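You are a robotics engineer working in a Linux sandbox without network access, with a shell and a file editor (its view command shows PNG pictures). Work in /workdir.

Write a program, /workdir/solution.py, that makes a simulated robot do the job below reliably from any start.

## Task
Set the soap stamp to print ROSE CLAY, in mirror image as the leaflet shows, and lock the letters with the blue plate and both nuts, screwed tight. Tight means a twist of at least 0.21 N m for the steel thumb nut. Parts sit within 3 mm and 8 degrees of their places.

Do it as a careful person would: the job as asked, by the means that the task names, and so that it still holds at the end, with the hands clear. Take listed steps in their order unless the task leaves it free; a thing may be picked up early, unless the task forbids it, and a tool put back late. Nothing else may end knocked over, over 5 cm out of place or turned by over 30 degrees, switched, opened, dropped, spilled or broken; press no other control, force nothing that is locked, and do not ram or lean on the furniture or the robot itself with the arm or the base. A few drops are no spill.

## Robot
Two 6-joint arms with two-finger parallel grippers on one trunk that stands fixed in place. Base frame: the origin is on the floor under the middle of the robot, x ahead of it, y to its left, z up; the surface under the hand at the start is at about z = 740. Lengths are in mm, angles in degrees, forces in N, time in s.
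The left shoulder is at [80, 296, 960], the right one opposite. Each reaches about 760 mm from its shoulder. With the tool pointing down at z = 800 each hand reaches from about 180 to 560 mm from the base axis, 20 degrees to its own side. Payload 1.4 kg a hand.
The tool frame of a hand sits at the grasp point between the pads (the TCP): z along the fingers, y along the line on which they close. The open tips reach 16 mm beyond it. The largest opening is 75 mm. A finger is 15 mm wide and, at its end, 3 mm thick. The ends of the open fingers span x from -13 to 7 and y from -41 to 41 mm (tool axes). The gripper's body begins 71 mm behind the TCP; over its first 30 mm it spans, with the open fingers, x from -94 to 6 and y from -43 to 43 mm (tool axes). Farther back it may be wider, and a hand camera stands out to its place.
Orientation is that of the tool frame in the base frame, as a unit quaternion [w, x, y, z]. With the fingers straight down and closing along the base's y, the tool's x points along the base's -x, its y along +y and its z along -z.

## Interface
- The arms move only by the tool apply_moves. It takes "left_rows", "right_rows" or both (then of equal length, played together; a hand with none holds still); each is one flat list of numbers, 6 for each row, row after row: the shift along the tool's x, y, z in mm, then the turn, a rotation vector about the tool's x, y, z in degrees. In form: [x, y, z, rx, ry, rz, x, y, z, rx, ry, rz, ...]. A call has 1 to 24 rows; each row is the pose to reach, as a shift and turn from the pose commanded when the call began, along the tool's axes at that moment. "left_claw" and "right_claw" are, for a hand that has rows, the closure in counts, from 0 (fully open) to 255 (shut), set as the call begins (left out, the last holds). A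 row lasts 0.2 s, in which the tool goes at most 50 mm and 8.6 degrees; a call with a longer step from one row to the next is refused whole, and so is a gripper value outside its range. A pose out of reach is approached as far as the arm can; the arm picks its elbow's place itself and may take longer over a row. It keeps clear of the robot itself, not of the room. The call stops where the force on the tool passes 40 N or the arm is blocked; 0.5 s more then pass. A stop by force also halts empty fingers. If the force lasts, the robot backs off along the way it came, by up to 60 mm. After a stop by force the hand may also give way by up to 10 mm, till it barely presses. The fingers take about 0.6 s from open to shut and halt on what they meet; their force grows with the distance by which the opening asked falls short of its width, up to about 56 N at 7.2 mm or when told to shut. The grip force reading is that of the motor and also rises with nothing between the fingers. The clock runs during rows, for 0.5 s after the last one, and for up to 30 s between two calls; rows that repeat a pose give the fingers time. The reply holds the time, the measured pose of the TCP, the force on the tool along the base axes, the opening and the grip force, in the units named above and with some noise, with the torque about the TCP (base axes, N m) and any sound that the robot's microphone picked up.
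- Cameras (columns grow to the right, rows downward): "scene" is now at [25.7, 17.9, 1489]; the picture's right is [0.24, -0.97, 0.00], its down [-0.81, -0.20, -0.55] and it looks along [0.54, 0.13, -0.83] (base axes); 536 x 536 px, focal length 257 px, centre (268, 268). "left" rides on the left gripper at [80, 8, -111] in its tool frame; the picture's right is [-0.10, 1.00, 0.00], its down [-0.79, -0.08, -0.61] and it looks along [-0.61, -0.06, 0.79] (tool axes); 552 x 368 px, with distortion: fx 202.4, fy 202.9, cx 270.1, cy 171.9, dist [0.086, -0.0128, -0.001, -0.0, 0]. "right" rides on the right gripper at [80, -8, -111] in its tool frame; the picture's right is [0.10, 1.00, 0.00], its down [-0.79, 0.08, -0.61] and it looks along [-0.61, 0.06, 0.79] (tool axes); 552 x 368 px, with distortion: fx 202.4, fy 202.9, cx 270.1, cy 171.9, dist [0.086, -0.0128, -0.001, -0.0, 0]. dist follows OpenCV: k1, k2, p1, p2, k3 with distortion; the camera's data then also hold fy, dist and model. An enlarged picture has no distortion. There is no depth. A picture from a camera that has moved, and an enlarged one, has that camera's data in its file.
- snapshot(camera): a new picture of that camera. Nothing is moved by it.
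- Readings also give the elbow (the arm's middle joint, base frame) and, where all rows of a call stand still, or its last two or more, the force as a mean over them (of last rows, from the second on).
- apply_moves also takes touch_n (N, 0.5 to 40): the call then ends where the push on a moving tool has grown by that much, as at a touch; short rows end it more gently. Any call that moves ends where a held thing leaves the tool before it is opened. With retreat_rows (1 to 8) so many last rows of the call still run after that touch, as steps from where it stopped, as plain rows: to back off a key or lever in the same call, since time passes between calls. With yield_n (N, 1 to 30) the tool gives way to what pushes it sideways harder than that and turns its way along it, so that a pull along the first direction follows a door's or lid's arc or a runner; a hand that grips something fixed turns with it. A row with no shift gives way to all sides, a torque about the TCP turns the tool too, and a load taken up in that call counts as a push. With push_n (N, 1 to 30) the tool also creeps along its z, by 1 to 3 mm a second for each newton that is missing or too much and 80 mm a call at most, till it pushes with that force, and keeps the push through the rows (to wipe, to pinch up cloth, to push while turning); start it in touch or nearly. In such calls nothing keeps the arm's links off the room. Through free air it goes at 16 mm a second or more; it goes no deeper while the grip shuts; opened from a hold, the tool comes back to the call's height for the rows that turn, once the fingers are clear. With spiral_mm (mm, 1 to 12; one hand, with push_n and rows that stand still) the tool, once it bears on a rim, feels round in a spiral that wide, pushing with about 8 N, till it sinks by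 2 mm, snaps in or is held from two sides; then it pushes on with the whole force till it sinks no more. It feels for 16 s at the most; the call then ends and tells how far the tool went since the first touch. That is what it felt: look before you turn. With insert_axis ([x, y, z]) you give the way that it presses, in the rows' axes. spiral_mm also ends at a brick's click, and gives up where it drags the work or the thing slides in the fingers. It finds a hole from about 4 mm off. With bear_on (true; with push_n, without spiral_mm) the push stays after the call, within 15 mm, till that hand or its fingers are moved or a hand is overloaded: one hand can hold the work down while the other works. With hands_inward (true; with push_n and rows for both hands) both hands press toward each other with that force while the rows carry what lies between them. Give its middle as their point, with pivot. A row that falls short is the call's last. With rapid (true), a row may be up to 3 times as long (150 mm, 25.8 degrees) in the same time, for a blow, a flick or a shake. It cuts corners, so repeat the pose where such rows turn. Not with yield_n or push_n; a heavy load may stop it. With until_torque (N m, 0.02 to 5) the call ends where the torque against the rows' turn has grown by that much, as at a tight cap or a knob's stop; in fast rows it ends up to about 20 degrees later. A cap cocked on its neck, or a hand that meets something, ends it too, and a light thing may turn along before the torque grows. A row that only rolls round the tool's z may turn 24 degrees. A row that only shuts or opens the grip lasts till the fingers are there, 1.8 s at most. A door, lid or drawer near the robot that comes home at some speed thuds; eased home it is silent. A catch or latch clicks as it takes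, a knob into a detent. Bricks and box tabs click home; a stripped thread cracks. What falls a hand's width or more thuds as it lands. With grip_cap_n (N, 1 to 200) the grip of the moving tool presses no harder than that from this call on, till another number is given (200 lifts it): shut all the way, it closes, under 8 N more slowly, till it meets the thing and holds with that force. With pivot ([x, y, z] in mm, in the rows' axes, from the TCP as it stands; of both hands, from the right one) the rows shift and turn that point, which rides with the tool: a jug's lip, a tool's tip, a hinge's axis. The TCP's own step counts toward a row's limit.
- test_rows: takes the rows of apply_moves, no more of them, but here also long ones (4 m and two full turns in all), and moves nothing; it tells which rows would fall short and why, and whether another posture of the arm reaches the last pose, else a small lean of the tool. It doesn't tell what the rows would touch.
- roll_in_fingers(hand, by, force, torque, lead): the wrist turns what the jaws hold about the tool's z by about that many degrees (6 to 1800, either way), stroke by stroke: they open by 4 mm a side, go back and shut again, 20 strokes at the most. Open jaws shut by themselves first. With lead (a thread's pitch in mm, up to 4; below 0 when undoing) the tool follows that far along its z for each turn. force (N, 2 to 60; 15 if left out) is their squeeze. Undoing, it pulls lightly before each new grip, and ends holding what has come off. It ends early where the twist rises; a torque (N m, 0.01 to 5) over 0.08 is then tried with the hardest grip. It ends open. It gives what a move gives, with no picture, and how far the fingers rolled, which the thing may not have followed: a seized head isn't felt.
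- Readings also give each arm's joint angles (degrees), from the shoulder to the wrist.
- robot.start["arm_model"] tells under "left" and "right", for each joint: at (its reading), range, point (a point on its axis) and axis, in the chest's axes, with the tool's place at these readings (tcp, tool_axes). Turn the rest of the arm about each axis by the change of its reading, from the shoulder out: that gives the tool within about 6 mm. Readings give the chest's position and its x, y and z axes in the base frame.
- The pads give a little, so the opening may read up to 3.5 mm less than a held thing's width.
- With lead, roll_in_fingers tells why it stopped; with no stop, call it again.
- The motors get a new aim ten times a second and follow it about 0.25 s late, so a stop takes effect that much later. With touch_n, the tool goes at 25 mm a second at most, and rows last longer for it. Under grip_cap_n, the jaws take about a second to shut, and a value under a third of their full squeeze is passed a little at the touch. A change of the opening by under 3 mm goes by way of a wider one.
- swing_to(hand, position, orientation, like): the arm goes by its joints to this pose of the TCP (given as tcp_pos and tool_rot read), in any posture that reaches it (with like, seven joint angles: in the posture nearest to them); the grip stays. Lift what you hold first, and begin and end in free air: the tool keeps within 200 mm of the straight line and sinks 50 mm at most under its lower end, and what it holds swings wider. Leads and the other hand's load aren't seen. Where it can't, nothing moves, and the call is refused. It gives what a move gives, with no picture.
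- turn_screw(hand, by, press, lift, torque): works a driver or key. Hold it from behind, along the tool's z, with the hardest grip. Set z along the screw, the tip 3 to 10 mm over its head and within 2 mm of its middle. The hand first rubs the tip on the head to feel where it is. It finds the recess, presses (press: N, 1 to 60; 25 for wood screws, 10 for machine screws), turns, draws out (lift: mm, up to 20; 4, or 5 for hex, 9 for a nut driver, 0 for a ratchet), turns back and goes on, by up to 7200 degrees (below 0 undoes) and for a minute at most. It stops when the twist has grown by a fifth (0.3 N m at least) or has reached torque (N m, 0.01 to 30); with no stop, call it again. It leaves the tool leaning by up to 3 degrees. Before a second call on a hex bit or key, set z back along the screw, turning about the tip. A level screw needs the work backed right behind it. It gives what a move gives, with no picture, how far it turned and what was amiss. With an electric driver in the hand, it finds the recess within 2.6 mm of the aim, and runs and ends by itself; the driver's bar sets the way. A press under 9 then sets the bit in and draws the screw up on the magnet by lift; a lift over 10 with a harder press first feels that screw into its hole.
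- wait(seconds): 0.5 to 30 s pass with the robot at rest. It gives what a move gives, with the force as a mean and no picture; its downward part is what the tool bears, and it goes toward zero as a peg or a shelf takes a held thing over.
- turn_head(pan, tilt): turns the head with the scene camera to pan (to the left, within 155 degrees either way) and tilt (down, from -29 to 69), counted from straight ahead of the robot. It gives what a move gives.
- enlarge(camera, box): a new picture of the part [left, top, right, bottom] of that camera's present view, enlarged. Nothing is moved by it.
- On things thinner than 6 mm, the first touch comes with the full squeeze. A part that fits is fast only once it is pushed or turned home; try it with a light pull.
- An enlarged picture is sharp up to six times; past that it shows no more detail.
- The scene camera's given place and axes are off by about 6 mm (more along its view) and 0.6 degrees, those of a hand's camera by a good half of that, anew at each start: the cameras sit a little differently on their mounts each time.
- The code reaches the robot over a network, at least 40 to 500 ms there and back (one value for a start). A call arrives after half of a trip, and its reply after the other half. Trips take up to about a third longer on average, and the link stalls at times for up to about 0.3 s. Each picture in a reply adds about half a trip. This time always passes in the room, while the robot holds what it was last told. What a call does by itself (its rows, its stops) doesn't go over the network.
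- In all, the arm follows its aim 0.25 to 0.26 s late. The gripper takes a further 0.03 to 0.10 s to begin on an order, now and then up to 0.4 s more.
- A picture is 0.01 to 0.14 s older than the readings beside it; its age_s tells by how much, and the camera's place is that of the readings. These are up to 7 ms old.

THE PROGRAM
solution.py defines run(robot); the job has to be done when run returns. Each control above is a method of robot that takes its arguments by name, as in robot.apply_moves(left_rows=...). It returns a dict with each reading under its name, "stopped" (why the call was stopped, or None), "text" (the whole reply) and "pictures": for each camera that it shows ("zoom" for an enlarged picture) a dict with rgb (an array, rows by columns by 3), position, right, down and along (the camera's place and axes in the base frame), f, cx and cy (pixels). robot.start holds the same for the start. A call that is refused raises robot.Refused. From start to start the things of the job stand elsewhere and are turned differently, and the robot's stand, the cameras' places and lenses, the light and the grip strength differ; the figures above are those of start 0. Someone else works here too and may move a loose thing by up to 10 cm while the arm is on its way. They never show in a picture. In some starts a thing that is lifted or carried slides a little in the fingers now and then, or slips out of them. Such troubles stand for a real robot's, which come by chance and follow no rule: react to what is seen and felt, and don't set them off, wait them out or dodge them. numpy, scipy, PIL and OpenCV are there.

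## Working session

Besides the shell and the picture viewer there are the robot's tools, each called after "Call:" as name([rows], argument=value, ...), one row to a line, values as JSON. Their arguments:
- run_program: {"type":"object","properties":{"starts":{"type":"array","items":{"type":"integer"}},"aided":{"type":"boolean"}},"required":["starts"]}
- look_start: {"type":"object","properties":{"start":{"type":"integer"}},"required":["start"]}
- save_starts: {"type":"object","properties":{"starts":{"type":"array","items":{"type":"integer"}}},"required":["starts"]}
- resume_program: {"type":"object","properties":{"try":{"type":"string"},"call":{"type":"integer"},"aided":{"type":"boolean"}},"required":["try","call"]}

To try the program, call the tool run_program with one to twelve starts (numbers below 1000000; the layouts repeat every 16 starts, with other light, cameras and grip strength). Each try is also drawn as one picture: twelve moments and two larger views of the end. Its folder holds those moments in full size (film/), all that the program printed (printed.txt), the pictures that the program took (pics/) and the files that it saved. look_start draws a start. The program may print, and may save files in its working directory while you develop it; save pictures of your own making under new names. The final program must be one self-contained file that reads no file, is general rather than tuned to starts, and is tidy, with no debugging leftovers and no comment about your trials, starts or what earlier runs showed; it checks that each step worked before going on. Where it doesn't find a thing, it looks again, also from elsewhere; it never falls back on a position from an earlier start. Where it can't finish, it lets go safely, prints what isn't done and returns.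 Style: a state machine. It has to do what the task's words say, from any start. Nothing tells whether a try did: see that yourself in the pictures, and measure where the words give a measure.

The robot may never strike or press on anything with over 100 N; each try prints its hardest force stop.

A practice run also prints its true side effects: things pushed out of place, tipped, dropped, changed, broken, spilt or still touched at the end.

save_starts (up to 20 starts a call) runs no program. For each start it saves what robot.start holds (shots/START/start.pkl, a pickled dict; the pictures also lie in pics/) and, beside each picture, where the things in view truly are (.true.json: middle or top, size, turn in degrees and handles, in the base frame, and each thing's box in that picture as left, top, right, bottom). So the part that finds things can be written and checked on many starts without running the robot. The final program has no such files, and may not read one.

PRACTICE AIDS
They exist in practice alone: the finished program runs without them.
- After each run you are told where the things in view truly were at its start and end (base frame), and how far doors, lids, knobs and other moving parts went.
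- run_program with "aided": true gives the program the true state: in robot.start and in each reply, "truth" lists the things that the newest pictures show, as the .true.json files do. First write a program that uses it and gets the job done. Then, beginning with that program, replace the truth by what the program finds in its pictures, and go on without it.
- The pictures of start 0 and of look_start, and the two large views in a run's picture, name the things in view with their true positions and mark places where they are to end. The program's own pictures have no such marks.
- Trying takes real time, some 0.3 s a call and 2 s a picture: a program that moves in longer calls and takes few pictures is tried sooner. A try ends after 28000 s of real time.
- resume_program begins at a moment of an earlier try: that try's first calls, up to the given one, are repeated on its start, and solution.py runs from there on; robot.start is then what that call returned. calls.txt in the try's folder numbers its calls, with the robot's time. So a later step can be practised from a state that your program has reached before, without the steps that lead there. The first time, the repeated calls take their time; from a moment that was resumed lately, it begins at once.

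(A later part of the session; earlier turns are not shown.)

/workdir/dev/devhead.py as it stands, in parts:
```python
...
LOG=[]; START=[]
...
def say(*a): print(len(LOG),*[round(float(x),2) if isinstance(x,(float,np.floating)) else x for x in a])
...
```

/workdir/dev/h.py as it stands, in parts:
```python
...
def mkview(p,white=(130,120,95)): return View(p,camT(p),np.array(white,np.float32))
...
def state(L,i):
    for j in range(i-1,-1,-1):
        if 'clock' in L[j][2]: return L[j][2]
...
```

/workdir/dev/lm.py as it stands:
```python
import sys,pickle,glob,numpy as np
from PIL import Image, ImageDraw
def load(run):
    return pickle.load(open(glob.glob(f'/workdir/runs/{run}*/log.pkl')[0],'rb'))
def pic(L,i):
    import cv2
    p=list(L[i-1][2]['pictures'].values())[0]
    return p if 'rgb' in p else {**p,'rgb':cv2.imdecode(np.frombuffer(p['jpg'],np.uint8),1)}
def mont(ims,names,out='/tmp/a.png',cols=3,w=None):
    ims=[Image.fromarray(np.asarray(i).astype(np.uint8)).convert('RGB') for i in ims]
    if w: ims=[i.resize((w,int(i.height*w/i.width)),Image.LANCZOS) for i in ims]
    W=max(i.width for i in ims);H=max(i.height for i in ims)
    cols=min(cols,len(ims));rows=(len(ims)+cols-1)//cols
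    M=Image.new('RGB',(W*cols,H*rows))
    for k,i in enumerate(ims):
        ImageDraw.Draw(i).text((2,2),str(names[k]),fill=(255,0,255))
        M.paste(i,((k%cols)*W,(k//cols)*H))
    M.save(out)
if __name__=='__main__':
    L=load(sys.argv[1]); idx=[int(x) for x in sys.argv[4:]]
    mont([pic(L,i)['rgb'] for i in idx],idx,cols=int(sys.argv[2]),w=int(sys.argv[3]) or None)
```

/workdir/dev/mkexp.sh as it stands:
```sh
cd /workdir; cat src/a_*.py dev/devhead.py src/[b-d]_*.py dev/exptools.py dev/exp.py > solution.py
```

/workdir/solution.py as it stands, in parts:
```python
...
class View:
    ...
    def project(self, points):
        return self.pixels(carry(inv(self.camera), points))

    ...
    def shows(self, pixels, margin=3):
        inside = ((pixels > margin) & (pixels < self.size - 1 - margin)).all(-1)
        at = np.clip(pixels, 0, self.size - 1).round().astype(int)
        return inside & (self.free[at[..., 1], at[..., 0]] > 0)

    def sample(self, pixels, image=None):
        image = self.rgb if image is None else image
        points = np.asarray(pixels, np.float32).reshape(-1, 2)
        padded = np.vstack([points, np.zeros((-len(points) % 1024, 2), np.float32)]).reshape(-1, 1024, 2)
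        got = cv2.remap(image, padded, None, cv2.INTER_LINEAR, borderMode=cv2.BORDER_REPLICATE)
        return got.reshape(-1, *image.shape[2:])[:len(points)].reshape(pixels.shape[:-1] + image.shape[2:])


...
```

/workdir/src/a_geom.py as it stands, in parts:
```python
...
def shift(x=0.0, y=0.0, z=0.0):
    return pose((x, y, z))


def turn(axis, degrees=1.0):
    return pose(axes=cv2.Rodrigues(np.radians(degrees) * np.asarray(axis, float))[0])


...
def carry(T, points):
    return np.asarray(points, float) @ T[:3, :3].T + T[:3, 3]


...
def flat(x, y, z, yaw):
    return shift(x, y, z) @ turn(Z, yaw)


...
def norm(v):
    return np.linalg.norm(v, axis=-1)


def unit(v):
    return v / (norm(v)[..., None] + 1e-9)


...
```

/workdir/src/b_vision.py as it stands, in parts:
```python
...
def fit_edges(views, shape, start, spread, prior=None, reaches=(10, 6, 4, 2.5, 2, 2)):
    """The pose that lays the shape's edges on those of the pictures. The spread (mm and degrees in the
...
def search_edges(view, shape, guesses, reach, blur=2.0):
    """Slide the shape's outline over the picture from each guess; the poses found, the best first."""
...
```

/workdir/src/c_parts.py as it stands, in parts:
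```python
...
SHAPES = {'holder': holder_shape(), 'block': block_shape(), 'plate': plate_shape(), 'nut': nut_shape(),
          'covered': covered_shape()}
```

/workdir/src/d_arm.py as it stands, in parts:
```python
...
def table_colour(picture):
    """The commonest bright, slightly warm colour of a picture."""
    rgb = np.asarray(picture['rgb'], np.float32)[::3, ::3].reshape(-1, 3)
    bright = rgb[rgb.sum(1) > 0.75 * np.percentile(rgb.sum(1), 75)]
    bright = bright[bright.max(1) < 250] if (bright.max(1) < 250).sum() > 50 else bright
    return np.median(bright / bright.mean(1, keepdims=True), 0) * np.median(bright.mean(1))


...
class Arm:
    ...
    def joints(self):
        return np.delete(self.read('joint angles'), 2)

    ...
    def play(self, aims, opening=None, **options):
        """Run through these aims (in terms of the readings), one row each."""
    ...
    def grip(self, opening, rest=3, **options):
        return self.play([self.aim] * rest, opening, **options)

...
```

```bash
cd /workdir && grep -v '^$' runs/014*/printed.txt | grep -v '   error' | tail -n +19 | sed 's/, (\[538.0, 142.0, 749.0\], 102.0, 0)//; s/err \[[^]]*\]//' | grep -v 'innov\|n2 {}' | cut -c1-250
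```

```text
17   57.4s l n18 {} [283.3  78.3 819.6]  [-0.   0.2 -0.4] F [0.4 0.6 0.6] op 28.1  
18 see covered 0.86 164 [-3.2   3.61  4.79  1.03 -1.49  2.28]
18 nut on stud [ 1.84  3.95 19.34 -0.39  0.66 -2.45]
18 [([289.0, 150.0, 767.0], -92.0, 1), ([284.0, 80.0, 806.0], 62.0, 0)]
18 ===== (3.5, 0)
19   59.0s l n3 {} [284.2  81.4 804.2]  [-0.4  0.5 -0.5] F [-0.8  1.2  0.9] op 28.1  
23 see covered 0.87 134 [ 1.26 -0.59  0.41 -0.24 -0.15  0.14]
23 nut on stud [ 2.92  1.4   2.85  0.45  0.28 -0.54]
23 [([289.0, 150.0, 767.0], -92.0, 1), ([286.0, 79.0, 790.0], 64.0, 1)]
24   64.2s l n4 {} [288.2  81.1 795.5]  [-0.6  0.4 -0.9] F [-1.7  1.9  1.7] op 28.1  
24    nut [ 1.88 -0.71 -1.86  0.25  0.56 -0.95] torque [-0.25, -0.52, 0.1] grip 58.3 5]
25 see covered 0.85 139 [ 0.8  -0.71  0.15 -0.27 -0.26  0.2 ]
25 nut on stud [ 1.59 -0.48 -1.87  0.25  0.6  -1.01]
25 [([289.0, 150.0, 767.0], -92.0, 1), ([287.0, 78.0, 786.0], 63.0, 0)]
26   67.1s l n9 {'rapid': True} [284.8  76.8 796. ]  [-0.5  0.1  0.5] F [ 0.3 -1.2  0.4] op 28.1  
26    nut [  -0.78    1.8    -1.39   -0.77    0.01 -159.55] torque [-0.11, -0.18, 0.12] grip 58.2 5]
27 see covered 0.84 130 [0.66 2.68 0.2  2.36 0.09 0.02]
27 nut on stud [  -1.03    0.1    -1.6    -0.62   -1.27 -159.52]
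27 [([289.0, 150.0, 767.0], -92.0, 1), ([287.0, 78.0, 785.0], -95.0, 0)]
28   68.7s l n3 {'rapid': True} [285.6  77.2 796.5]  [-0.6 -0.2 -0.3] F [-0.9 -1.5 -9.1] op 28.1  
28    nut [  -0.1     1.07   -0.84   -0.83   -0.48 -160.35] torque [0.1, -0.37, 0.09] grip 57.4 5]
29   71.6s l n11 {'rapid': True} [284.5  82.4 810.3]  [-0.2  0.6 -0. ] F [-1.2  0.3 -0.2] op 28.1  
29    nut [ 1.93  3.33 12.98  0.47  0.41 -0.05] torque [-0.06, -0.05, 0.01] grip 57.7 5]
29 ===== (0, -2.5)
30   72.8s l n3 {} [285.2  80.  802.8]  [-0.2  0.6 -0. ] F [-1.2  1.8 -0.4] op 28.1  
34 see covered 0.85 137 [ 0.1  -0.25  0.11 -0.37 -0.24 -0.03]
34 nut on stud [-0.59 -1.66  3.66  0.68  0.34 -0.04]
34 [([289.0, 150.0, 767.0], -92.0, 1), ([288.0, 76.0, 791.0], 64.0, 1)]
35   78.0s l n4 {} [290.5  76.9 796. ]  [-0.4  0.4 -0.1] F [-0.1  0.1  1.6] op 28.1  
35    nut [-1.29 -4.23 -1.35  0.32  0.61 -0.13] torque [0.07, -0.06, 0.01] grip 58.4 5]
36 see covered 0.86 159 [ 0.33 -0.03 -0.07 -0.16 -0.04 -0.03]
36 nut on stud [-1.34 -4.27 -1.33  0.35  0.61 -0.13]
36 [([289.0, 150.0, 767.0], -92.0, 1), ([290.0, 74.0, 786.0], 64.0, 1)]
37   80.9s l n9 {'rapid': True} [285.4  75.3 795.8]  [ 0.2 -0.2  0.4] F [-4.5  4.2  1.1] op 28.1  
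37    nut [  -1.72    0.67   -1.57    0.22   -0.29 -159.62] torque [0.11, -0.5, 0.0] grip 57.4 5]
38 see covered 0.83 136 [-0.79  1.68 -0.77  1.77  0.39  0.17]
38 nut on stud [  -1.38    0.45   -1.42    0.55   -0.91 -159.68]
38 [([289.0, 150.0, 766.0], -92.0, 0), ([287.0, 78.0, 785.0], -97.0, 0)]
39   82.5s l n3 {'rapid': True} [285.6  76.3 796.8]  [ 0.3 -0.3  0.1] F [-4.1  2.6 -7.9] op 28.1  
39    nut [  -0.64    0.85   -0.54    0.49   -0.45 -159.85] torque [0.02, -0.38, 0.1] grip 57.9 5]
40   85.4s l n11 {'rapid': True} [285.1  79.5 809.1]  [ 0.3  0.6 -0. ] F [ 0.3 -0.8 -1.2] op 28.1  
40    nut [-0.44  1.79 11.78  0.62 -0.07 -0.04] torque [0.0, 0.0, 0.0] grip 57.8 5]
40 ===== (1.5, 0)
41   87.0s l n3 {} [284.7  79.9 803.8]  [-0.1  0.1 -0.1] F [ 0.2 -0.3  1.3] op 28.1  
45 see covered 0.89 139 [-0.32  0.09 -0.88 -0.27  0.57  0.14]
45 nut on stud [ 1.66  0.29  3.89  0.27  0.01 -0.16]
45 [([289.0, 150.0, 766.0], -92.0, 0), ([287.0, 78.0, 791.0], 62.0, 2)]
46   92.1s l n4 {} [287.5  80.  795.5]  [-0.2  0.4 -0.4] F [-2.5  1.6  3. ] op 28.1  
46    nut [ 0.81 -0.35 -1.83  0.42  0.19 -0.48] torque [-0.27, -0.7, 0.09] grip 58.2 5]
47 see covered 0.87 143 [-0.51 -0.05 -1.03 -0.28  0.51  0.23]
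47 nut on stud [ 0.83 -0.32 -1.77  0.47  0.12 -0.52]
47 [([289.0, 150.0, 766.0], -92.0, 0), ([287.0, 78.0, 786.0], 62.0, 0)]
48   95.0s l n9 {'rapid': True} [286.1  75.5 795.8]  [-0.  -0.6  0.6] F [-0.1 -2.9  0.1] op 27.9  
48    nut [  -1.31   -0.1    -1.57   -0.01   -0.86 -159.37] torque [0.03, -0.7, 0.06] grip 58.1 5]
49 see covered 0.83 135 [-0.51  0.29 -0.36  1.09  0.27  0.04]
49 nut on stud [  -1.24    0.03   -1.55    0.13   -1.16 -159.37]
49 [([289.0, 150.0, 766.0], -92.0, 0), ([287.0, 78.0, 785.0], -98.0, 0)]
50   96.7s l n3 {'rapid': True} [285.7  76.6 796.9]  [ 0.2 -0.5 -0. ] F [-1.2 -1.5 -7.9] op 27.9  
50    nut [  -0.36    0.77   -0.45    0.31   -0.65 -160.03] torque [0.03, -0.53, 0.08] grip 57.9 5]
51   99.5s l n11 {'rapid': True} [283.8  80.9 808.9]  [-0.1  0.4 -0.2] F [-0.4  0.3 -1.8] op 27.9  
51    nut [ 0.38  3.4  11.6   0.33  0.19 -0.19] torque [-0.02, -0.02, 0.0] grip 58.2 5]
51 ===== (0, 0)
52   100.8s l n3 {} [284.6  79.  802.9]  [-0.3  0.2 -0.2] F [0.6 0.5 1.3] op 27.9  
56 see covered 0.91 139 [-0.52  0.44 -0.74  0.    0.31  0.09]
56 nut on stud [-0.76  0.71  3.66  0.33  0.15 -0.12]
56 [([289.0, 150.0, 766.0], -92.0, 0), ([286.0, 77.0, 791.0], 60.0, 1)]
57   106.1s l n4 {} [286.8  79.2 795.8]  [ 0.1  0.3 -0.5] F [-1.7  1.3  2.7] op 27.9  
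57    nut [-0.2   0.06 -1.52  0.37 -0.02 -0.53] torque [-0.22, -0.63, 0.12] grip 58.0 5]
58 see covered 0.94 143 [-1.4   0.37 -0.81 -0.05  0.66 -0.03]
58 nut on stud [-0.08  0.04 -1.51  0.4  -0.07 -0.53]
58 [([289.0, 150.0, 766.0], -92.0, 0), ([287.0, 77.0, 786.0], 59.0, 0)]
59   109.0s l n9 {'rapid': True} [286.1  75.3 795.9]  [ 0.2 -0.6  0.4] F [-1.5 -0.7  1.3] op 27.7  
59    nut [  -1.45   -0.1    -1.45    0.33   -0.88 -159.54] torque [-0.17, -0.83, 0.1] grip 57.7 5]
60 see covered 0.83 136 [-0.64  0.24 -0.16  0.98  0.23  0.  ]
60 nut on stud [  -1.35    0.01   -1.47    0.42   -1.1  -159.54]
60 [([289.0, 150.0, 766.0], -92.0, 0), ([287.0, 77.0, 785.0], -101.0, 0)]
61   112.4s l n11 {'rapid': True, 'left_claw': 102} [283.6  78.4 796.8]  [-0.2  0.6 -0.2] F [ 1.1 -0.9  0. ] op 44.7  
61    nut [-2.14  2.8  -0.57  0.54  0.38 -0.22] torque [0.03, -0.01, 0.0] grip 0.1 5]
62   117.1s l n15 {'rapid': True, 'grip_cap_n': 15, 'until_torque': 0.3, 'left_claw': 255} [284.9  76.9 797.3]  [ 0.2 -0.2  0.4] F [-1.   1.6  1.5] op 28.4  
62    nut [ -0.22   0.83  -0.05  -0.28   0.18 160.39] torque [-0.06, -0.06, -0.05] grip 9.6 5]
63 see covered 0.79 185 [-3.52  3.13 -5.21  0.28  2.35  0.72]
63 nut on stud [  2.6   -0.32   2.44  -1.18  -0.5  160.27]
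63 [([289.0, 150.0, 766.0], -92.0, 0), ([287.0, 77.0, 784.0], 66.0, 0)]
64   120.8s l n13 {'rapid': True, 'left_claw': 102} [284.4  78.8 795.6]  [-0.1  0.3 -0.1] F [ 1.9 -0.2 -0.3] op 45.4  
64    nut [-1.44  2.1  -1.7   0.24  0.17 -0.11] torque [-0.02, 0.02, 0.02] grip 0.1 5]
65   125.7s l n15 {'rapid': True, 'grip_cap_n': 15, 'until_torque': 0.3, 'left_claw': 255} [285.9  77.7 798.5]  [-0.2 -0.5  0.4] F [ 2.  -0.6  2.3] op 28.6  
65    nut [  0.84  -0.02   1.16  -0.09   0.74 160.4 ] torque [0.06, -0.02, 0.01] grip 16.5 5]
66   129.0s l n13 {'rapid': True, 'left_claw': 102} [284.8  77.7 796. ]  [-0.2  0.3 -0.2] F [ 2.1  0.4 -0.5] op 44.5  
66    nut [-2.32  1.38 -1.32  0.22  0.33 -0.21] torque [-0.03, 0.03, 0.02] grip 0.1 5]
67   133.7s l n15 {'rapid': True, 'grip_cap_n': 15, 'until_torque': 0.3, 'left_claw': 255} [286.3  78.2 797.8]  [ 0.4 -0.3  0.6] F [0.8 0.4 1.2] op 28.7  
67    nut [  1.58  -0.13   0.49  -0.69   0.18 160.64] torque [-0.14, -0.12, 0.0] grip 12.3 5]
68   137.2s l n13 {'rapid': True, 'left_claw': 102} [285.6  78.1 795. ]  [-0.2  0.3 -0.4] F [ 1.6 -0.8  0.1] op 44.7  
68    nut [-1.69  0.79 -2.32  0.23  0.32 -0.37] torque [-0.01, 0.04, -0.01] grip 0.1 5]
69   142.1s l n15 {'rapid': True, 'grip_cap_n': 15, 'until_torque': 0.3, 'left_claw': 255} [286.5  78.3 797.3]  [ 0.4 -0.5  0.4] F [ 2.  -0.4  1. ] op 28.2  
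69    nut [  1.75  -0.35  -0.08  -0.74   0.4  160.39] torque [0.0, 0.01, 0.06] grip 9.3 5]
70 see covered 0.68 168 [ 1.01 -1.27  2.54 -1.68 -0.34 -0.65]
70 nut on stud [  1.4   -0.7   -0.6   -0.38   0.04 160.56]
70 [([289.0, 150.0, 766.0], -92.0, 0), ([287.0, 77.0, 782.0], -172.0, 0)]
71   145.8s l n13 {'rapid': True, 'left_claw': 102} [284.2  78.  794.3]  [-0.1  0.4  0.1] F [ 2.2 -0.2 -1. ] op 45.2  
71    nut [-2.22  2.03 -3.01  0.37  0.27  0.06] torque [0.0, 0.0, -0.02] grip 0.0 5]
72   150.7s l n15 {'rapid': True, 'grip_cap_n': 15, 'until_torque': 0.3, 'left_claw': 255} [286.7  78.1 796.4]  [-0.  -0.6  0.2] F [ 1.3 -0.5  1.4] op 28.7  
72    nut [  1.5   -0.66  -0.95  -0.39   0.85 160.21] torque [0.03, 0.0, 0.0] grip 15.3 5]
73   154.2s l n13 {'rapid': True, 'left_claw': 102} [284.7  78.9 794.1]  [-0.1  0.3  0.1] F [ 1.7 -1.7 -0.2] op 44.9  
73    nut [-1.2   1.81 -3.2   0.22  0.24  0.06] torque [0.01, -0.02, 0.01] grip 0.0 5]
74   158.9s l n15 {'rapid': True, 'grip_cap_n': 15, 'until_torque': 0.3, 'left_claw': 255} [285.8  76.9 796.1]  [-0.1 -0.4  0.2] F [ 1.2 -0.4  2.5] op 28.1  
74    nut [  0.01  -0.18  -1.29  -0.13   0.67 160.16] torque [0.0, -0.01, 0.02] grip 15.4 5]
75   162.4s l n13 {'rapid': True, 'left_claw': 102} [284.6  78.6 791.8]  [-0.2  0.4 -0.2] F [-2.1  1.1  0. ] op 45.1  
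75    nut [-1.57  1.83 -5.52  0.29  0.33 -0.19] torque [0.0, -0.07, -0.05] grip 0.0 5]
76   167.3s l n15 {'rapid': True, 'grip_cap_n': 15, 'until_torque': 0.3, 'left_claw': 255} [286.4  77.5 794.7]  [ 0.3 -0.3  0.6] F [1.1 0.1 1.4] op 28.6  
76    nut [  0.98  -0.42  -2.66  -0.63   0.25 160.56] torque [-0.09, -0.09, 0.0] grip 16.0 5]
77 see covered 0.69 169 [ 0.66 -1.02  1.81 -1.48 -0.3  -0.41]
77 nut on stud [  0.84  -0.59  -2.92  -0.35  -0.05 160.64]
77 [([289.0, 150.0, 766.0], -92.0, 0), ([287.0, 77.0, 780.0], -45.0, 0)]
78   171.2s l n13 {'rapid': True, 'left_claw': 102} [284.4  78.8 790.8]  [ 0.   0.3 -0.2] F [ 1.1 -1.4 -0.8] op 44.5  
78    nut [-1.39  2.11 -6.58  0.29  0.08 -0.18] torque [-0.02, 0.03, 0.02] grip 0.0 5]
79   175.9s l n15 {'rapid': True, 'grip_cap_n': 15, 'until_torque': 0.3, 'left_claw': 255} [286.7  77.7 793.5]  [ 0.5 -0.7  0.4] F [ 2.3 -0.2  0.6] op 28.7  
79    nut [  1.37  -0.8   -3.81  -1.04   0.66 160.39] torque [0.04, 0.01, 0.02] grip 12.4 5]
80   179.4s l n13 {'rapid': True, 'left_claw': 102} [284.5  77.9 791.6]  [ 0.   0.3 -0.5] F [ 1.4 -1.3 -1.5] op 44.7  
80    nut [-2.2   1.72 -5.78  0.29  0.07 -0.5 ] torque [-0.01, 0.03, 0.02] grip 0.0 5]
81   184.2s l n15 {'rapid': True, 'grip_cap_n': 15, 'until_torque': 0.3, 'left_claw': 255} [286.6  77.9 793.3]  [ 0.1 -0.5  0.2] F [1.2 1.2 0. ] op 28.1  
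81    nut [  1.32  -0.62  -4.08  -0.47   0.62 160.24] torque [-0.05, -0.19, 0.11] grip 16.9 5]
82   187.7s l n13 {'rapid': True, 'left_claw': 102} [284.3  78.2 790.8]  [-0.1  0.3 -0.2] F [ 1.2  0.2 -1.6] op 45.1  
82    nut [-2.05  2.   -6.5   0.27  0.24 -0.25] torque [0.0, 0.03, 0.02] grip 0.1 5]
83   192.6s l n15 {'rapid': True, 'grip_cap_n': 15, 'until_torque': 0.3, 'left_claw': 255} [286.5  77.4 792.4]  [ 0.1 -0.4  0.4] F [1.  0.1 1.4] op 28.7  
83    nut [  0.77  -0.66  -4.9   -0.33   0.53 160.4 ] torque [-0.18, -0.09, 0.05] grip 15.5 5]
84 see covered 0.68 168 [-0.   -0.57  1.24 -0.95 -0.24 -0.49]
84 nut on stud [  0.83  -0.77  -5.08  -0.19   0.36 160.48]
84 [([289.0, 150.0, 766.0], -92.0, 0), ([287.0, 77.0, 778.0], 77.0, 0)]
85   196.5s l n13 {'rapid': True, 'left_claw': 102} [284.9  77.8 790.7]  [-0.3  0.4 -0.2] F [ 1.5 -1.4 -2.2] op 44.7  
85    nut [-2.29  1.29 -6.62  0.27  0.39 -0.24] torque [0.03, 0.02, -0.02] grip 0.1 5]
86   201.7s l n15 {'rapid': True, 'grip_cap_n': 15, 'until_torque': 0.3, 'left_claw': 255} [287.8  58.2 791.4]  [-1.2  2.7 43.2] F [-4.6  4.2  0.7] op 14.3 stopped in row 13 (left hand): the held thing left the tool; the commanded pose is now the 
86    nut [ -18.3    -7.81   -6.     -5.37   -1.1  -156.82] torque [-0.04, -0.09, 0.01] grip 0.0 5]
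stopped in row 13 (left hand): the held thing left the tool; the commanded pose is now the measured one
87 see covered 0.82 129 [-0.11 -0.06 -0.3   0.88  0.05  0.05]
87 nut on stud [ -18.32   -7.65   -5.93   -5.32   -1.23 -156.82]
87 [([289.0, 150.0, 766.0], -92.0, 0), ([287.0, 77.0, 778.0], 46.0, 0)]
88   203.5s l n3 {'left_claw': 102} [287.4  58.9 791.3]  [ 0.2  0.1 -0. ] F [ 0.8 -1.5 -0.6] op 45.4  
89   204.9s l n3 {} [286.6  61.  838.9]  [ 1.   0.4 -0.1] F [ 0.9 -0.2 -0.8] op 45.4  
```

```bash
cd /workdir && grep -n 'apply_moves' runs/014_start7/calls.txt | tail -6; cat > dev/exp.py <<'E'
def nuts(): say([(t['centre'],t['yaw'],t['tilt']) for t in LOG[-1][2].get('truth',[]) if 'nut' in t['name'] or 'holder' in t['name']])
def exp(link,L,R):
    def show(r): say('   torque',r['left_wrist_torque'],'grip',r['left_grip_force'],'J6',L.joints[5],r['text'][r['text'].find('head pan')+28:][:250]); link('snapshot',camera='left'); nuts()
    A=L.aim@shift(-1.5,0,0); nuts()
    show(L.play([A]*4+[A@turn(Z,20*i) for i in range(1,10)],opening=0,rapid=True,grip_cap_n=30,until_torque=.3))
    show(L.play([L.aim]*3,opening=0,grip_cap_n=200))
    for k in range(9):
        A=L.aim; show(L.play([A@turn(Z,1),A@turn(Z,2),A@turn(Z,2)]))
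    L.grip(45); link('snapshot',camera='left'); nuts()
E
sh dev/mkexp.sh
```

```text
106:106 187.7 s apply_moves
107:107 192.6 s apply_moves
109:109 196.5 s apply_moves
110:110 201.7 s apply_moves
112:112 203.5 s apply_moves
113:113 204.9 s apply_moves
```

Call:
resume_program(try="014_start7", call=109, aided=true)

```text
start 7: the program ran to its end; ended at 217 s after 26 calls; force stops 0; side effects: none; picture: runs/015_start7/film.png
truly, at the start (base frame, mm): stamp holder middle [289.0, 150.0, 759.0], turned 88.0 degrees; letter r block middle [628.0, 168.0, 755.0], turned -140.0 degrees; letter o block middle [380.0, -25.0, 755.0], turned 119.0 degrees; letter s block middle [648.0, -16.0, 755.0], turned -3.0 degrees; letter e block middle [491.0, 10.0, 755.0], turned 107.0 degrees; letter c block middle [545.0, 438.0, 755.0], turned -2.0 degrees; letter l block middle [561.0, -31.0, 755.0], turned -136.0 degrees; letter a block middle [435.0, 203.0, 755.0], turned 149.0 degrees; letter y block middle [578.0, 32.0, 755.0], turned -9.0 degrees; keeper plate middle [481.0, -127.0, 759.0], turned -72.0 degrees; steel thumb nut middle [481.0, 180.0, 749.0], turned -28.0 degrees; steel thumb nut middle [538.0, 142.0, 749.0], turned 102.0 degrees; plate rest middle [481.0, -127.0, 748.0], turned -72.0 degrees; letter k block middle [468.0, 345.0, 755.0], turned -90.0 degrees; letter t block middle [598.0, 345.0, 755.0], turned -90.0 degrees
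truly, at the end (base frame, mm): stamp holder middle [289.0, 149.0, 759.0], turned 88.0 degrees; letter r block middle [628.0, 168.0, 755.0], turned -140.0 degrees; letter o block middle [380.0, -25.0, 755.0], turned 119.0 degrees; letter s block middle [648.0, -16.0, 755.0], turned -3.0 degrees; letter e block middle [491.0, 10.0, 755.0], turned 107.0 degrees; letter c block middle [545.0, 438.0, 755.0], turned -2.0 degrees; letter l block middle [561.0, -31.0, 755.0], turned -136.0 degrees; letter a block middle [435.0, 203.0, 755.0], turned 149.0 degrees; letter y block middle [578.0, 32.0, 755.0], turned -9.0 degrees; keeper plate middle [289.0, 150.0, 766.0], turned -92.0 degrees; steel thumb nut middle [287.0, 77.0, 778.0], turned 26.0 degrees; steel thumb nut middle [538.0, 142.0, 749.0], turned 102.0 degrees; plate rest middle [481.0, -127.0, 748.0], turned -72.0 degrees; letter k block middle [468.0, 345.0, 755.0], turned -90.0 degrees; letter t block middle [598.0, 345.0, 755.0], turned -90.0 degrees
```

```bash
cd /workdir && grep -v '^$' runs/015*/printed.txt | sed 's/, (\[538.0, 142.0, 749.0\], 102.0, 0)//' | cut -c1-270
```

```text
2 [([289.0, 149.0, 759.0], 89.0, 0), ([287.0, 77.0, 778.0], 77.0, 0)]
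3   199.4s l n13 {'rapid': True, 'grip_cap_n': 30, 'until_torque': 0.3, 'left_claw': 255} [286.7  74.4 794.4] err [ 1.3 -1.7  0.7] [  5.3   4.7 127.9] F [ 2.9 -3.2 -0.2] op 28.1 stopped in row 8 (left hand): the torque grew by the amount asked; the commanded pose is n 
3    torque [0.14, 0.0, -0.14] grip 26.7 J6 56.8 
stopped in row 8 (left hand): the torque grew by the amount asked; the commanded pose is now the measured one
4 [([289.0, 149.0, 759.0], 88.0, 0), ([287.0, 77.0, 778.0], 36.0, 0)]
5   200.9s l n3 {'grip_cap_n': 200, 'left_claw': 255} [286.7  74.8 794.3] err [ 0.   0.4 -0.1] [0.  0.  0.1] F [ 2.5 -1.2 -0.2] op 27.7  
5    torque [0.11, 0.08, -0.05] grip 56.3 J6 56.9 
6 [([289.0, 149.0, 759.0], 88.0, 0), ([287.0, 77.0, 778.0], 36.0, 0)]
7   202.5s l n3 {} [286.4  74.8 794.2] err [-0.3  0.4 -0.2] [0.2 0.2 1.9] F [-1.8  1.7  0.3] op 27.7  
7    torque [-0.21, -0.08, 0.23] grip 56.5 J6 56.7 
8 [([289.0, 149.0, 759.0], 88.0, 0), ([287.0, 77.0, 778.0], 36.0, 0)]
9   204.1s l n3 {} [285.9  74.8 794.1] err [-0.8  0.4 -0.3] [0.2 0.4 3.1] F [-3.5  3.1  0.4] op 27.7  
9    torque [-0.25, -0.22, 0.46] grip 56.3 J6 56.0 
10 [([289.0, 149.0, 759.0], 88.0, 0), ([287.0, 77.0, 778.0], 36.0, 0)]
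11   205.7s l n3 {} [286.2  74.6 794.1] err [-0.5  0.2 -0.3] [0.2 0.4 3.9] F [-1.   0.   0.7] op 27.7  
11    torque [0.28, -0.08, 0.5] grip 56.7 J6 54.9 
12 [([289.0, 149.0, 759.0], 88.0, 0), ([287.0, 77.0, 778.0], 35.0, 0)]
13   207.2s l n3 {} [286.1  74.7 794.1] err [-0.6  0.3 -0.3] [0.1 0.5 4.5] F [-1.8 -0.3  0.1] op 27.7  
13    torque [0.21, 0.13, 0.53] grip 56.7 J6 53.6 
14 [([289.0, 149.0, 759.0], 88.0, 0), ([287.0, 77.0, 778.0], 33.0, 0)]
15   208.8s l n3 {} [286.1  74.7 794.1] err [-0.6  0.3 -0.3] [0.2 0.5 4.9] F [-2.5  1.4  0.4] op 27.7  
15    torque [0.16, -0.04, 0.59] grip 56.4 J6 52.1 
16 [([289.0, 149.0, 759.0], 88.0, 0), ([287.0, 77.0, 778.0], 32.0, 0)]
17   210.4s l n3 {} [285.9  74.6 794.1] err [-0.8  0.2 -0.3] [0.2 0.6 4.8] F [-2.5  2.5  0. ] op 27.7  
17    torque [-0.03, -0.08, 0.67] grip 57.1 J6 50.2 
18 [([289.0, 149.0, 759.0], 88.0, 0), ([287.0, 77.0, 778.0], 30.0, 0)]
19   211.9s l n3 {} [285.9  74.6 794.1] err [-0.8  0.2 -0.3] [0.2 0.7 5.6] F [-2.4  1.6 -0.4] op 27.7  
19    torque [0.21, 0.04, 0.7] grip 56.8 J6 49.1 
20 [([289.0, 149.0, 759.0], 88.0, 0), ([287.0, 77.0, 778.0], 29.0, 0)]
21   213.5s l n3 {} [286.1  74.4 794. ] err [-0.6  0.  -0.4] [0.1 0.9 5.8] F [-2.3 -0.5  0.3] op 27.7  
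21    torque [0.39, -0.02, 0.75] grip 57.1 J6 47.4 
22 [([289.0, 149.0, 759.0], 88.0, 0), ([287.0, 77.0, 778.0], 27.0, 0)]
23   215.1s l n3 {} [286.1  74.4 794. ] err [-0.6  0.  -0.4] [0.1 0.8 6.1] F [-2.1  1.4  0.4] op 27.7  
23    torque [0.11, 0.1, 0.81] grip 56.8 J6 45.7 
24 [([289.0, 149.0, 759.0], 88.0, 0), ([287.0, 77.0, 778.0], 26.0, 0)]
25   216.8s l n3 {'left_claw': 102} [286.   75.  794.6] err [-0.7  0.6  0.2] [-0.2  0.6  1.1] F [-1.   1.4 -0.1] op 44.7  
26 [([289.0, 149.0, 759.0], 88.0, 0), ([287.0, 77.0, 778.0], 26.0, 0)]
```

```bash
cd /workdir && grep -n "tile\|enlarge\|turn_head" runs/008_start2/solution.py | tail -8; cat > /tmp/m.py <<'E'
import sys; sys.path.insert(0,'dev')
from h import *
ims=[]
for s in (2,5,8,13):
    L=pickle.load(open(f'runs/008_start{s}/log.pkl','rb'))
    print(s,L[3][2]['pictures']['scene']['position'],L[3][2]['pictures']['scene']['f'],[L[i][1]['box'] for i in range(4,12)])
    xs,ys=np.meshgrid(np.arange(900,60,-1.),np.arange(700,-560,-1.),indexing='ij')
    pts=np.stack([xs,ys,0*xs+740],-1); M=np.zeros(xs.shape+(3,))
    for i in range(4,13):
        p=pic(L,i); v=mkview(p,(1,1,1)); px=v.project(pts); ok=v.shows(px,1); M[ok]=v.sample(px)[ok]
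    ims.append(M)
mont(ims,[2,5,8,13],cols=2,w=900)
E
python3 /tmp/m.py
```

```text
32:        return s.call('enlarge',camera=cam,box=[int(u-w),int(v-h),int(u+w),int(v+h)])
63:    b.call('turn_head',pan=4,tilt=58)
2 [  25.9    5.1 1487. ] 208.2 [[122, 214, 201, 293], [188, 214, 268, 293], [255, 214, 334, 293], [322, 214, 401, 293], [122, 272, 201, 351], [188, 272, 268, 351], [255, 272, 334, 351], [322, 272, 401, 351]]
5 [  25.8    5.  1487. ] 275.2 [[75, 196, 179, 300], [163, 196, 267, 300], [251, 196, 356, 300], [339, 196, 444, 300], [75, 272, 179, 377], [163, 272, 267, 377], [251, 272, 356, 377], [339, 272, 444, 377]]
8 [  25.9    5.1 1487. ] 212.9 [[118, 212, 199, 293], [187, 212, 268, 293], [255, 212, 336, 293], [323, 212, 404, 293], [118, 272, 199, 353], [187, 272, 268, 353], [255, 272, 336, 353], [323, 272, 404, 353]]
13 [  25.7    5.1 1486.8] 217.4 [[115, 210, 198, 293], [185, 210, 268, 293], [255, 210, 337, 293], [324, 210, 407, 293], [115, 271, 198, 354], [185, 271, 268, 354], [255, 271, 337, 354], [324, 271, 407, 354]]
```

View /tmp/a.png

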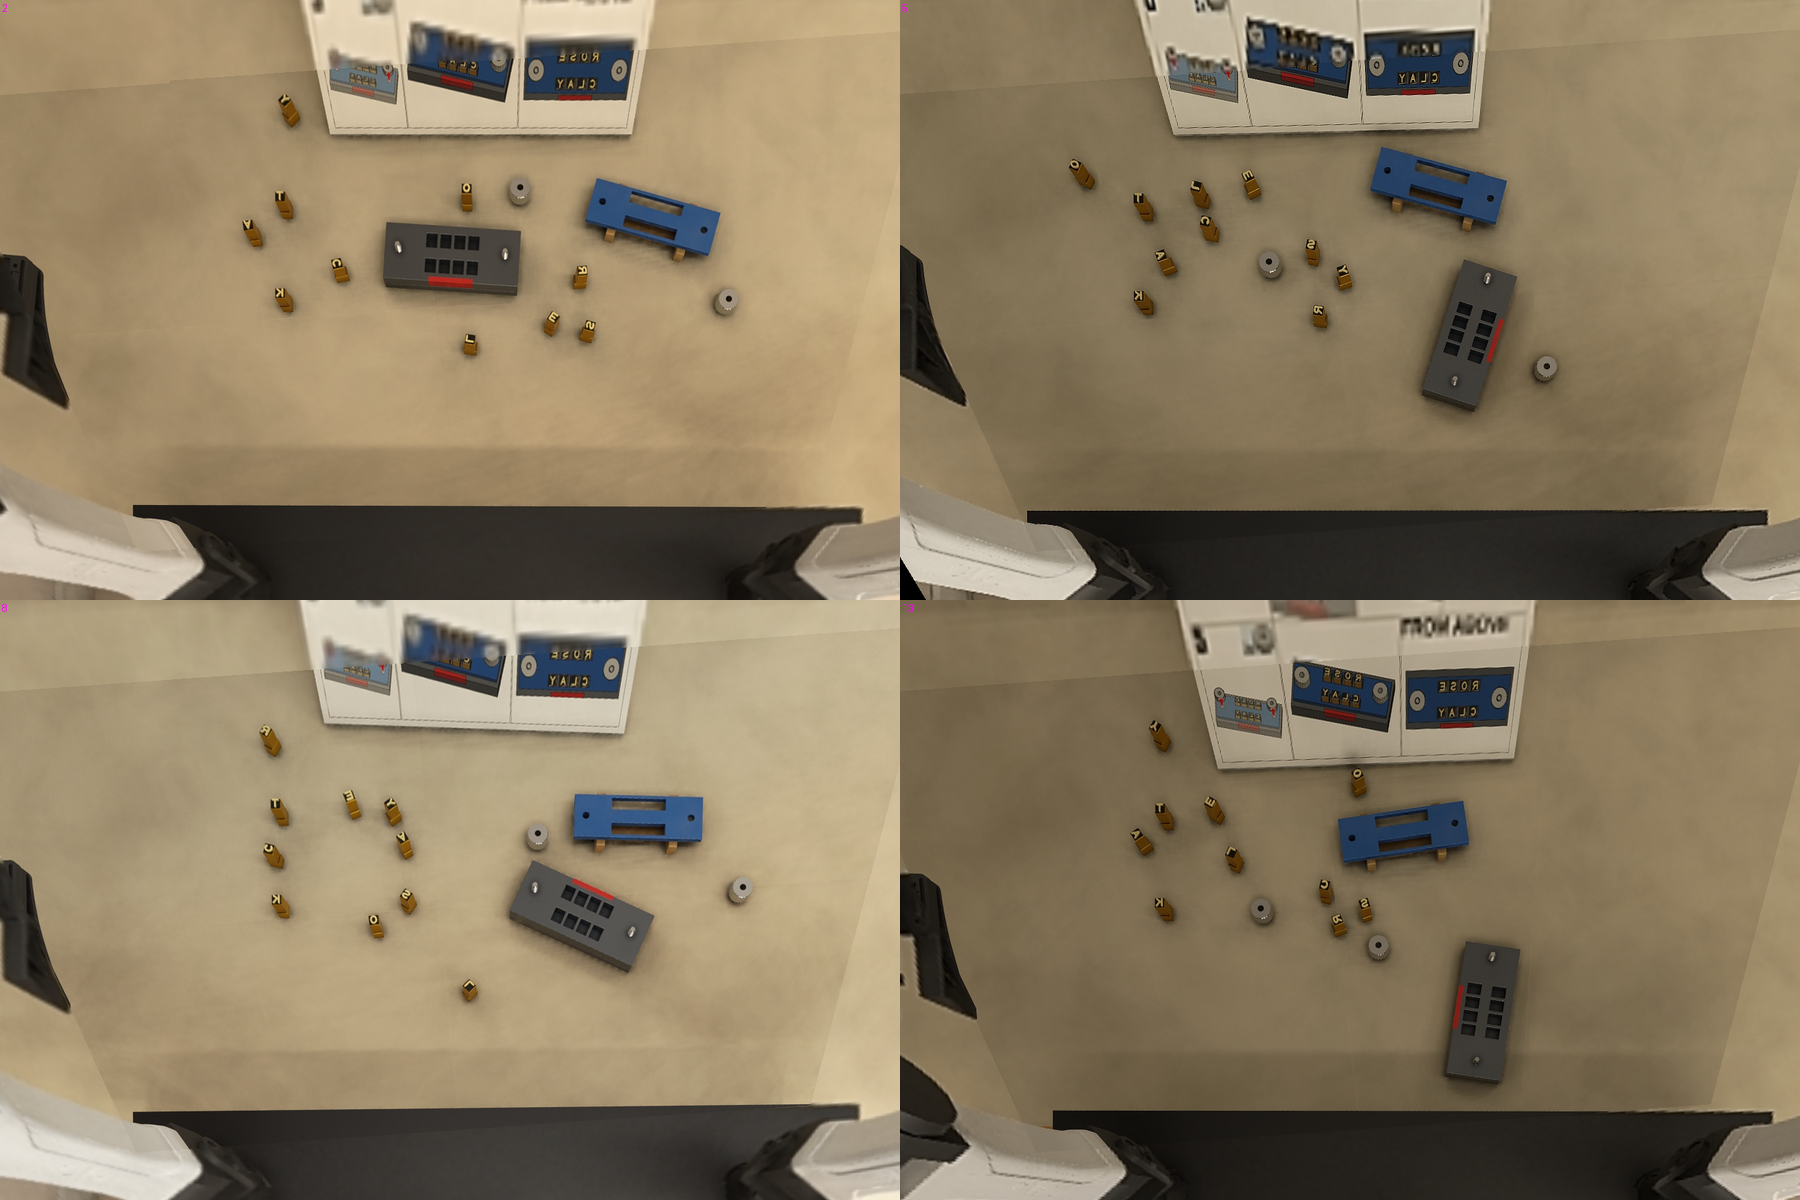

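```bash
cd /workdir && cat > src/e_find.py <<'E'


# ---------------------------------------------------------------- letters

def bow(x, y, half_x, half_y, start, end):
    a = np.radians(np.linspace(start, end, 14))
    return list(zip(x + half_x * np.cos(a), y + half_y * np.sin(a)))


STEM = [(3.7, -4.6), (3.7, 4.6)]
STROKES = {  # as they look from above: mirrored
    'R': [STEM + bow(-1.2, 2.3, 2.5, 2.3, 90, 270) + [(3.7, 0)], [(0, 0), (-3.6, -4.6)]],
    'O': [bow(0, 0, 3.7, 4.6, 0, 180) + bow(0, 0, 3.7, 4.6, 180, 360)],
    'S': [bow(0, 2.3, 3.7, 2.3, 150, -90) + bow(0, -2.3, 3.7, 2.3, 90, 330)],
    'E': [[(-3.5, -4.6)] + STEM + [(-3.5, 4.6)], [(3.7, 0), (-2, 0)]],
    'C': [bow(0, 0, 3.7, 4.6, -138, 138)],
    'L': [[(-3.5, -4.6)] + STEM],
    'A': [[(-3.7, -4.6), (0, 4.6), (3.7, -4.6)], [(-2.4, -1.5), (2.4, -1.5)]],
    'Y': [[(-3.7, 4.6), (0, 0), (3.7, 4.6)], [(0, 0), (0, -4.6)]],
    'K': [STEM, [(3.7, -.8), (-3.5, 4.6)], [(1.3, 1), (-3.5, -4.6)]],
    'T': [[(-3.7, 4.6), (3.7, 4.6)], [(0, 4.6), (0, -4.6)]]}
E
cat > /tmp/c3.py <<'E'
import sys; sys.path.insert(0,'dev')
from h import *
L=load('007')
ims=[];names=[]
for i,(c,a,r) in enumerate(L,1):
    if c=='enlarge' and a['camera']!='scene':
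        p=pic(L,i); v=mkview(p,table_colour(p))
        ts=[t for t in r.get('truth',[]) or state(L,i).get('truth',[]) if 'block' in t['name']]
        best=None
        for t in ts:
            T=flat(*t['centre'][:2],740,t['yaw']); px=v.project(carry(T,[[0,0,15]]))[0]
            d=norm(px-v.size/2)
            if best is None or d<best[0]: best=(d,t,T)
        if best is None or best[0]>90 or best[1]['name'] in names: continue
        d,t,T=best; ray=unit(T[:3,3]-v.camera[:3,3])
        g=search_edges(v,SHAPES['block'],[shift(*(ray*k))@T for k in (-10,0,10)],200,2.5); f=fit_edges([v],SHAPES['block'],g[0][1],[15]*3+[4]*3)
        if f.support<.7: continue
        k=20; U,W=np.meshgrid(np.arange(-8,8,1/k),np.arange(8,-8,-1/k))
        im=(255*(v.sample(v.project(carry(f.T,np.stack([U,W,0*U+31],-1))))*.5).clip(0,1)**.7).astype(np.uint8)
        for s in STROKES[t['name'].split()[1].upper()]:
            cv2.polylines(im,[((np.array(s)*(1,-1)+8)*k).astype(np.int32)],False,(255,0,0),1)
        ims.append(im); names.append(t['name'])
mont(ims,names,cols=5)
E
python3 /tmp/c3.py
```

```text
(no output)
```

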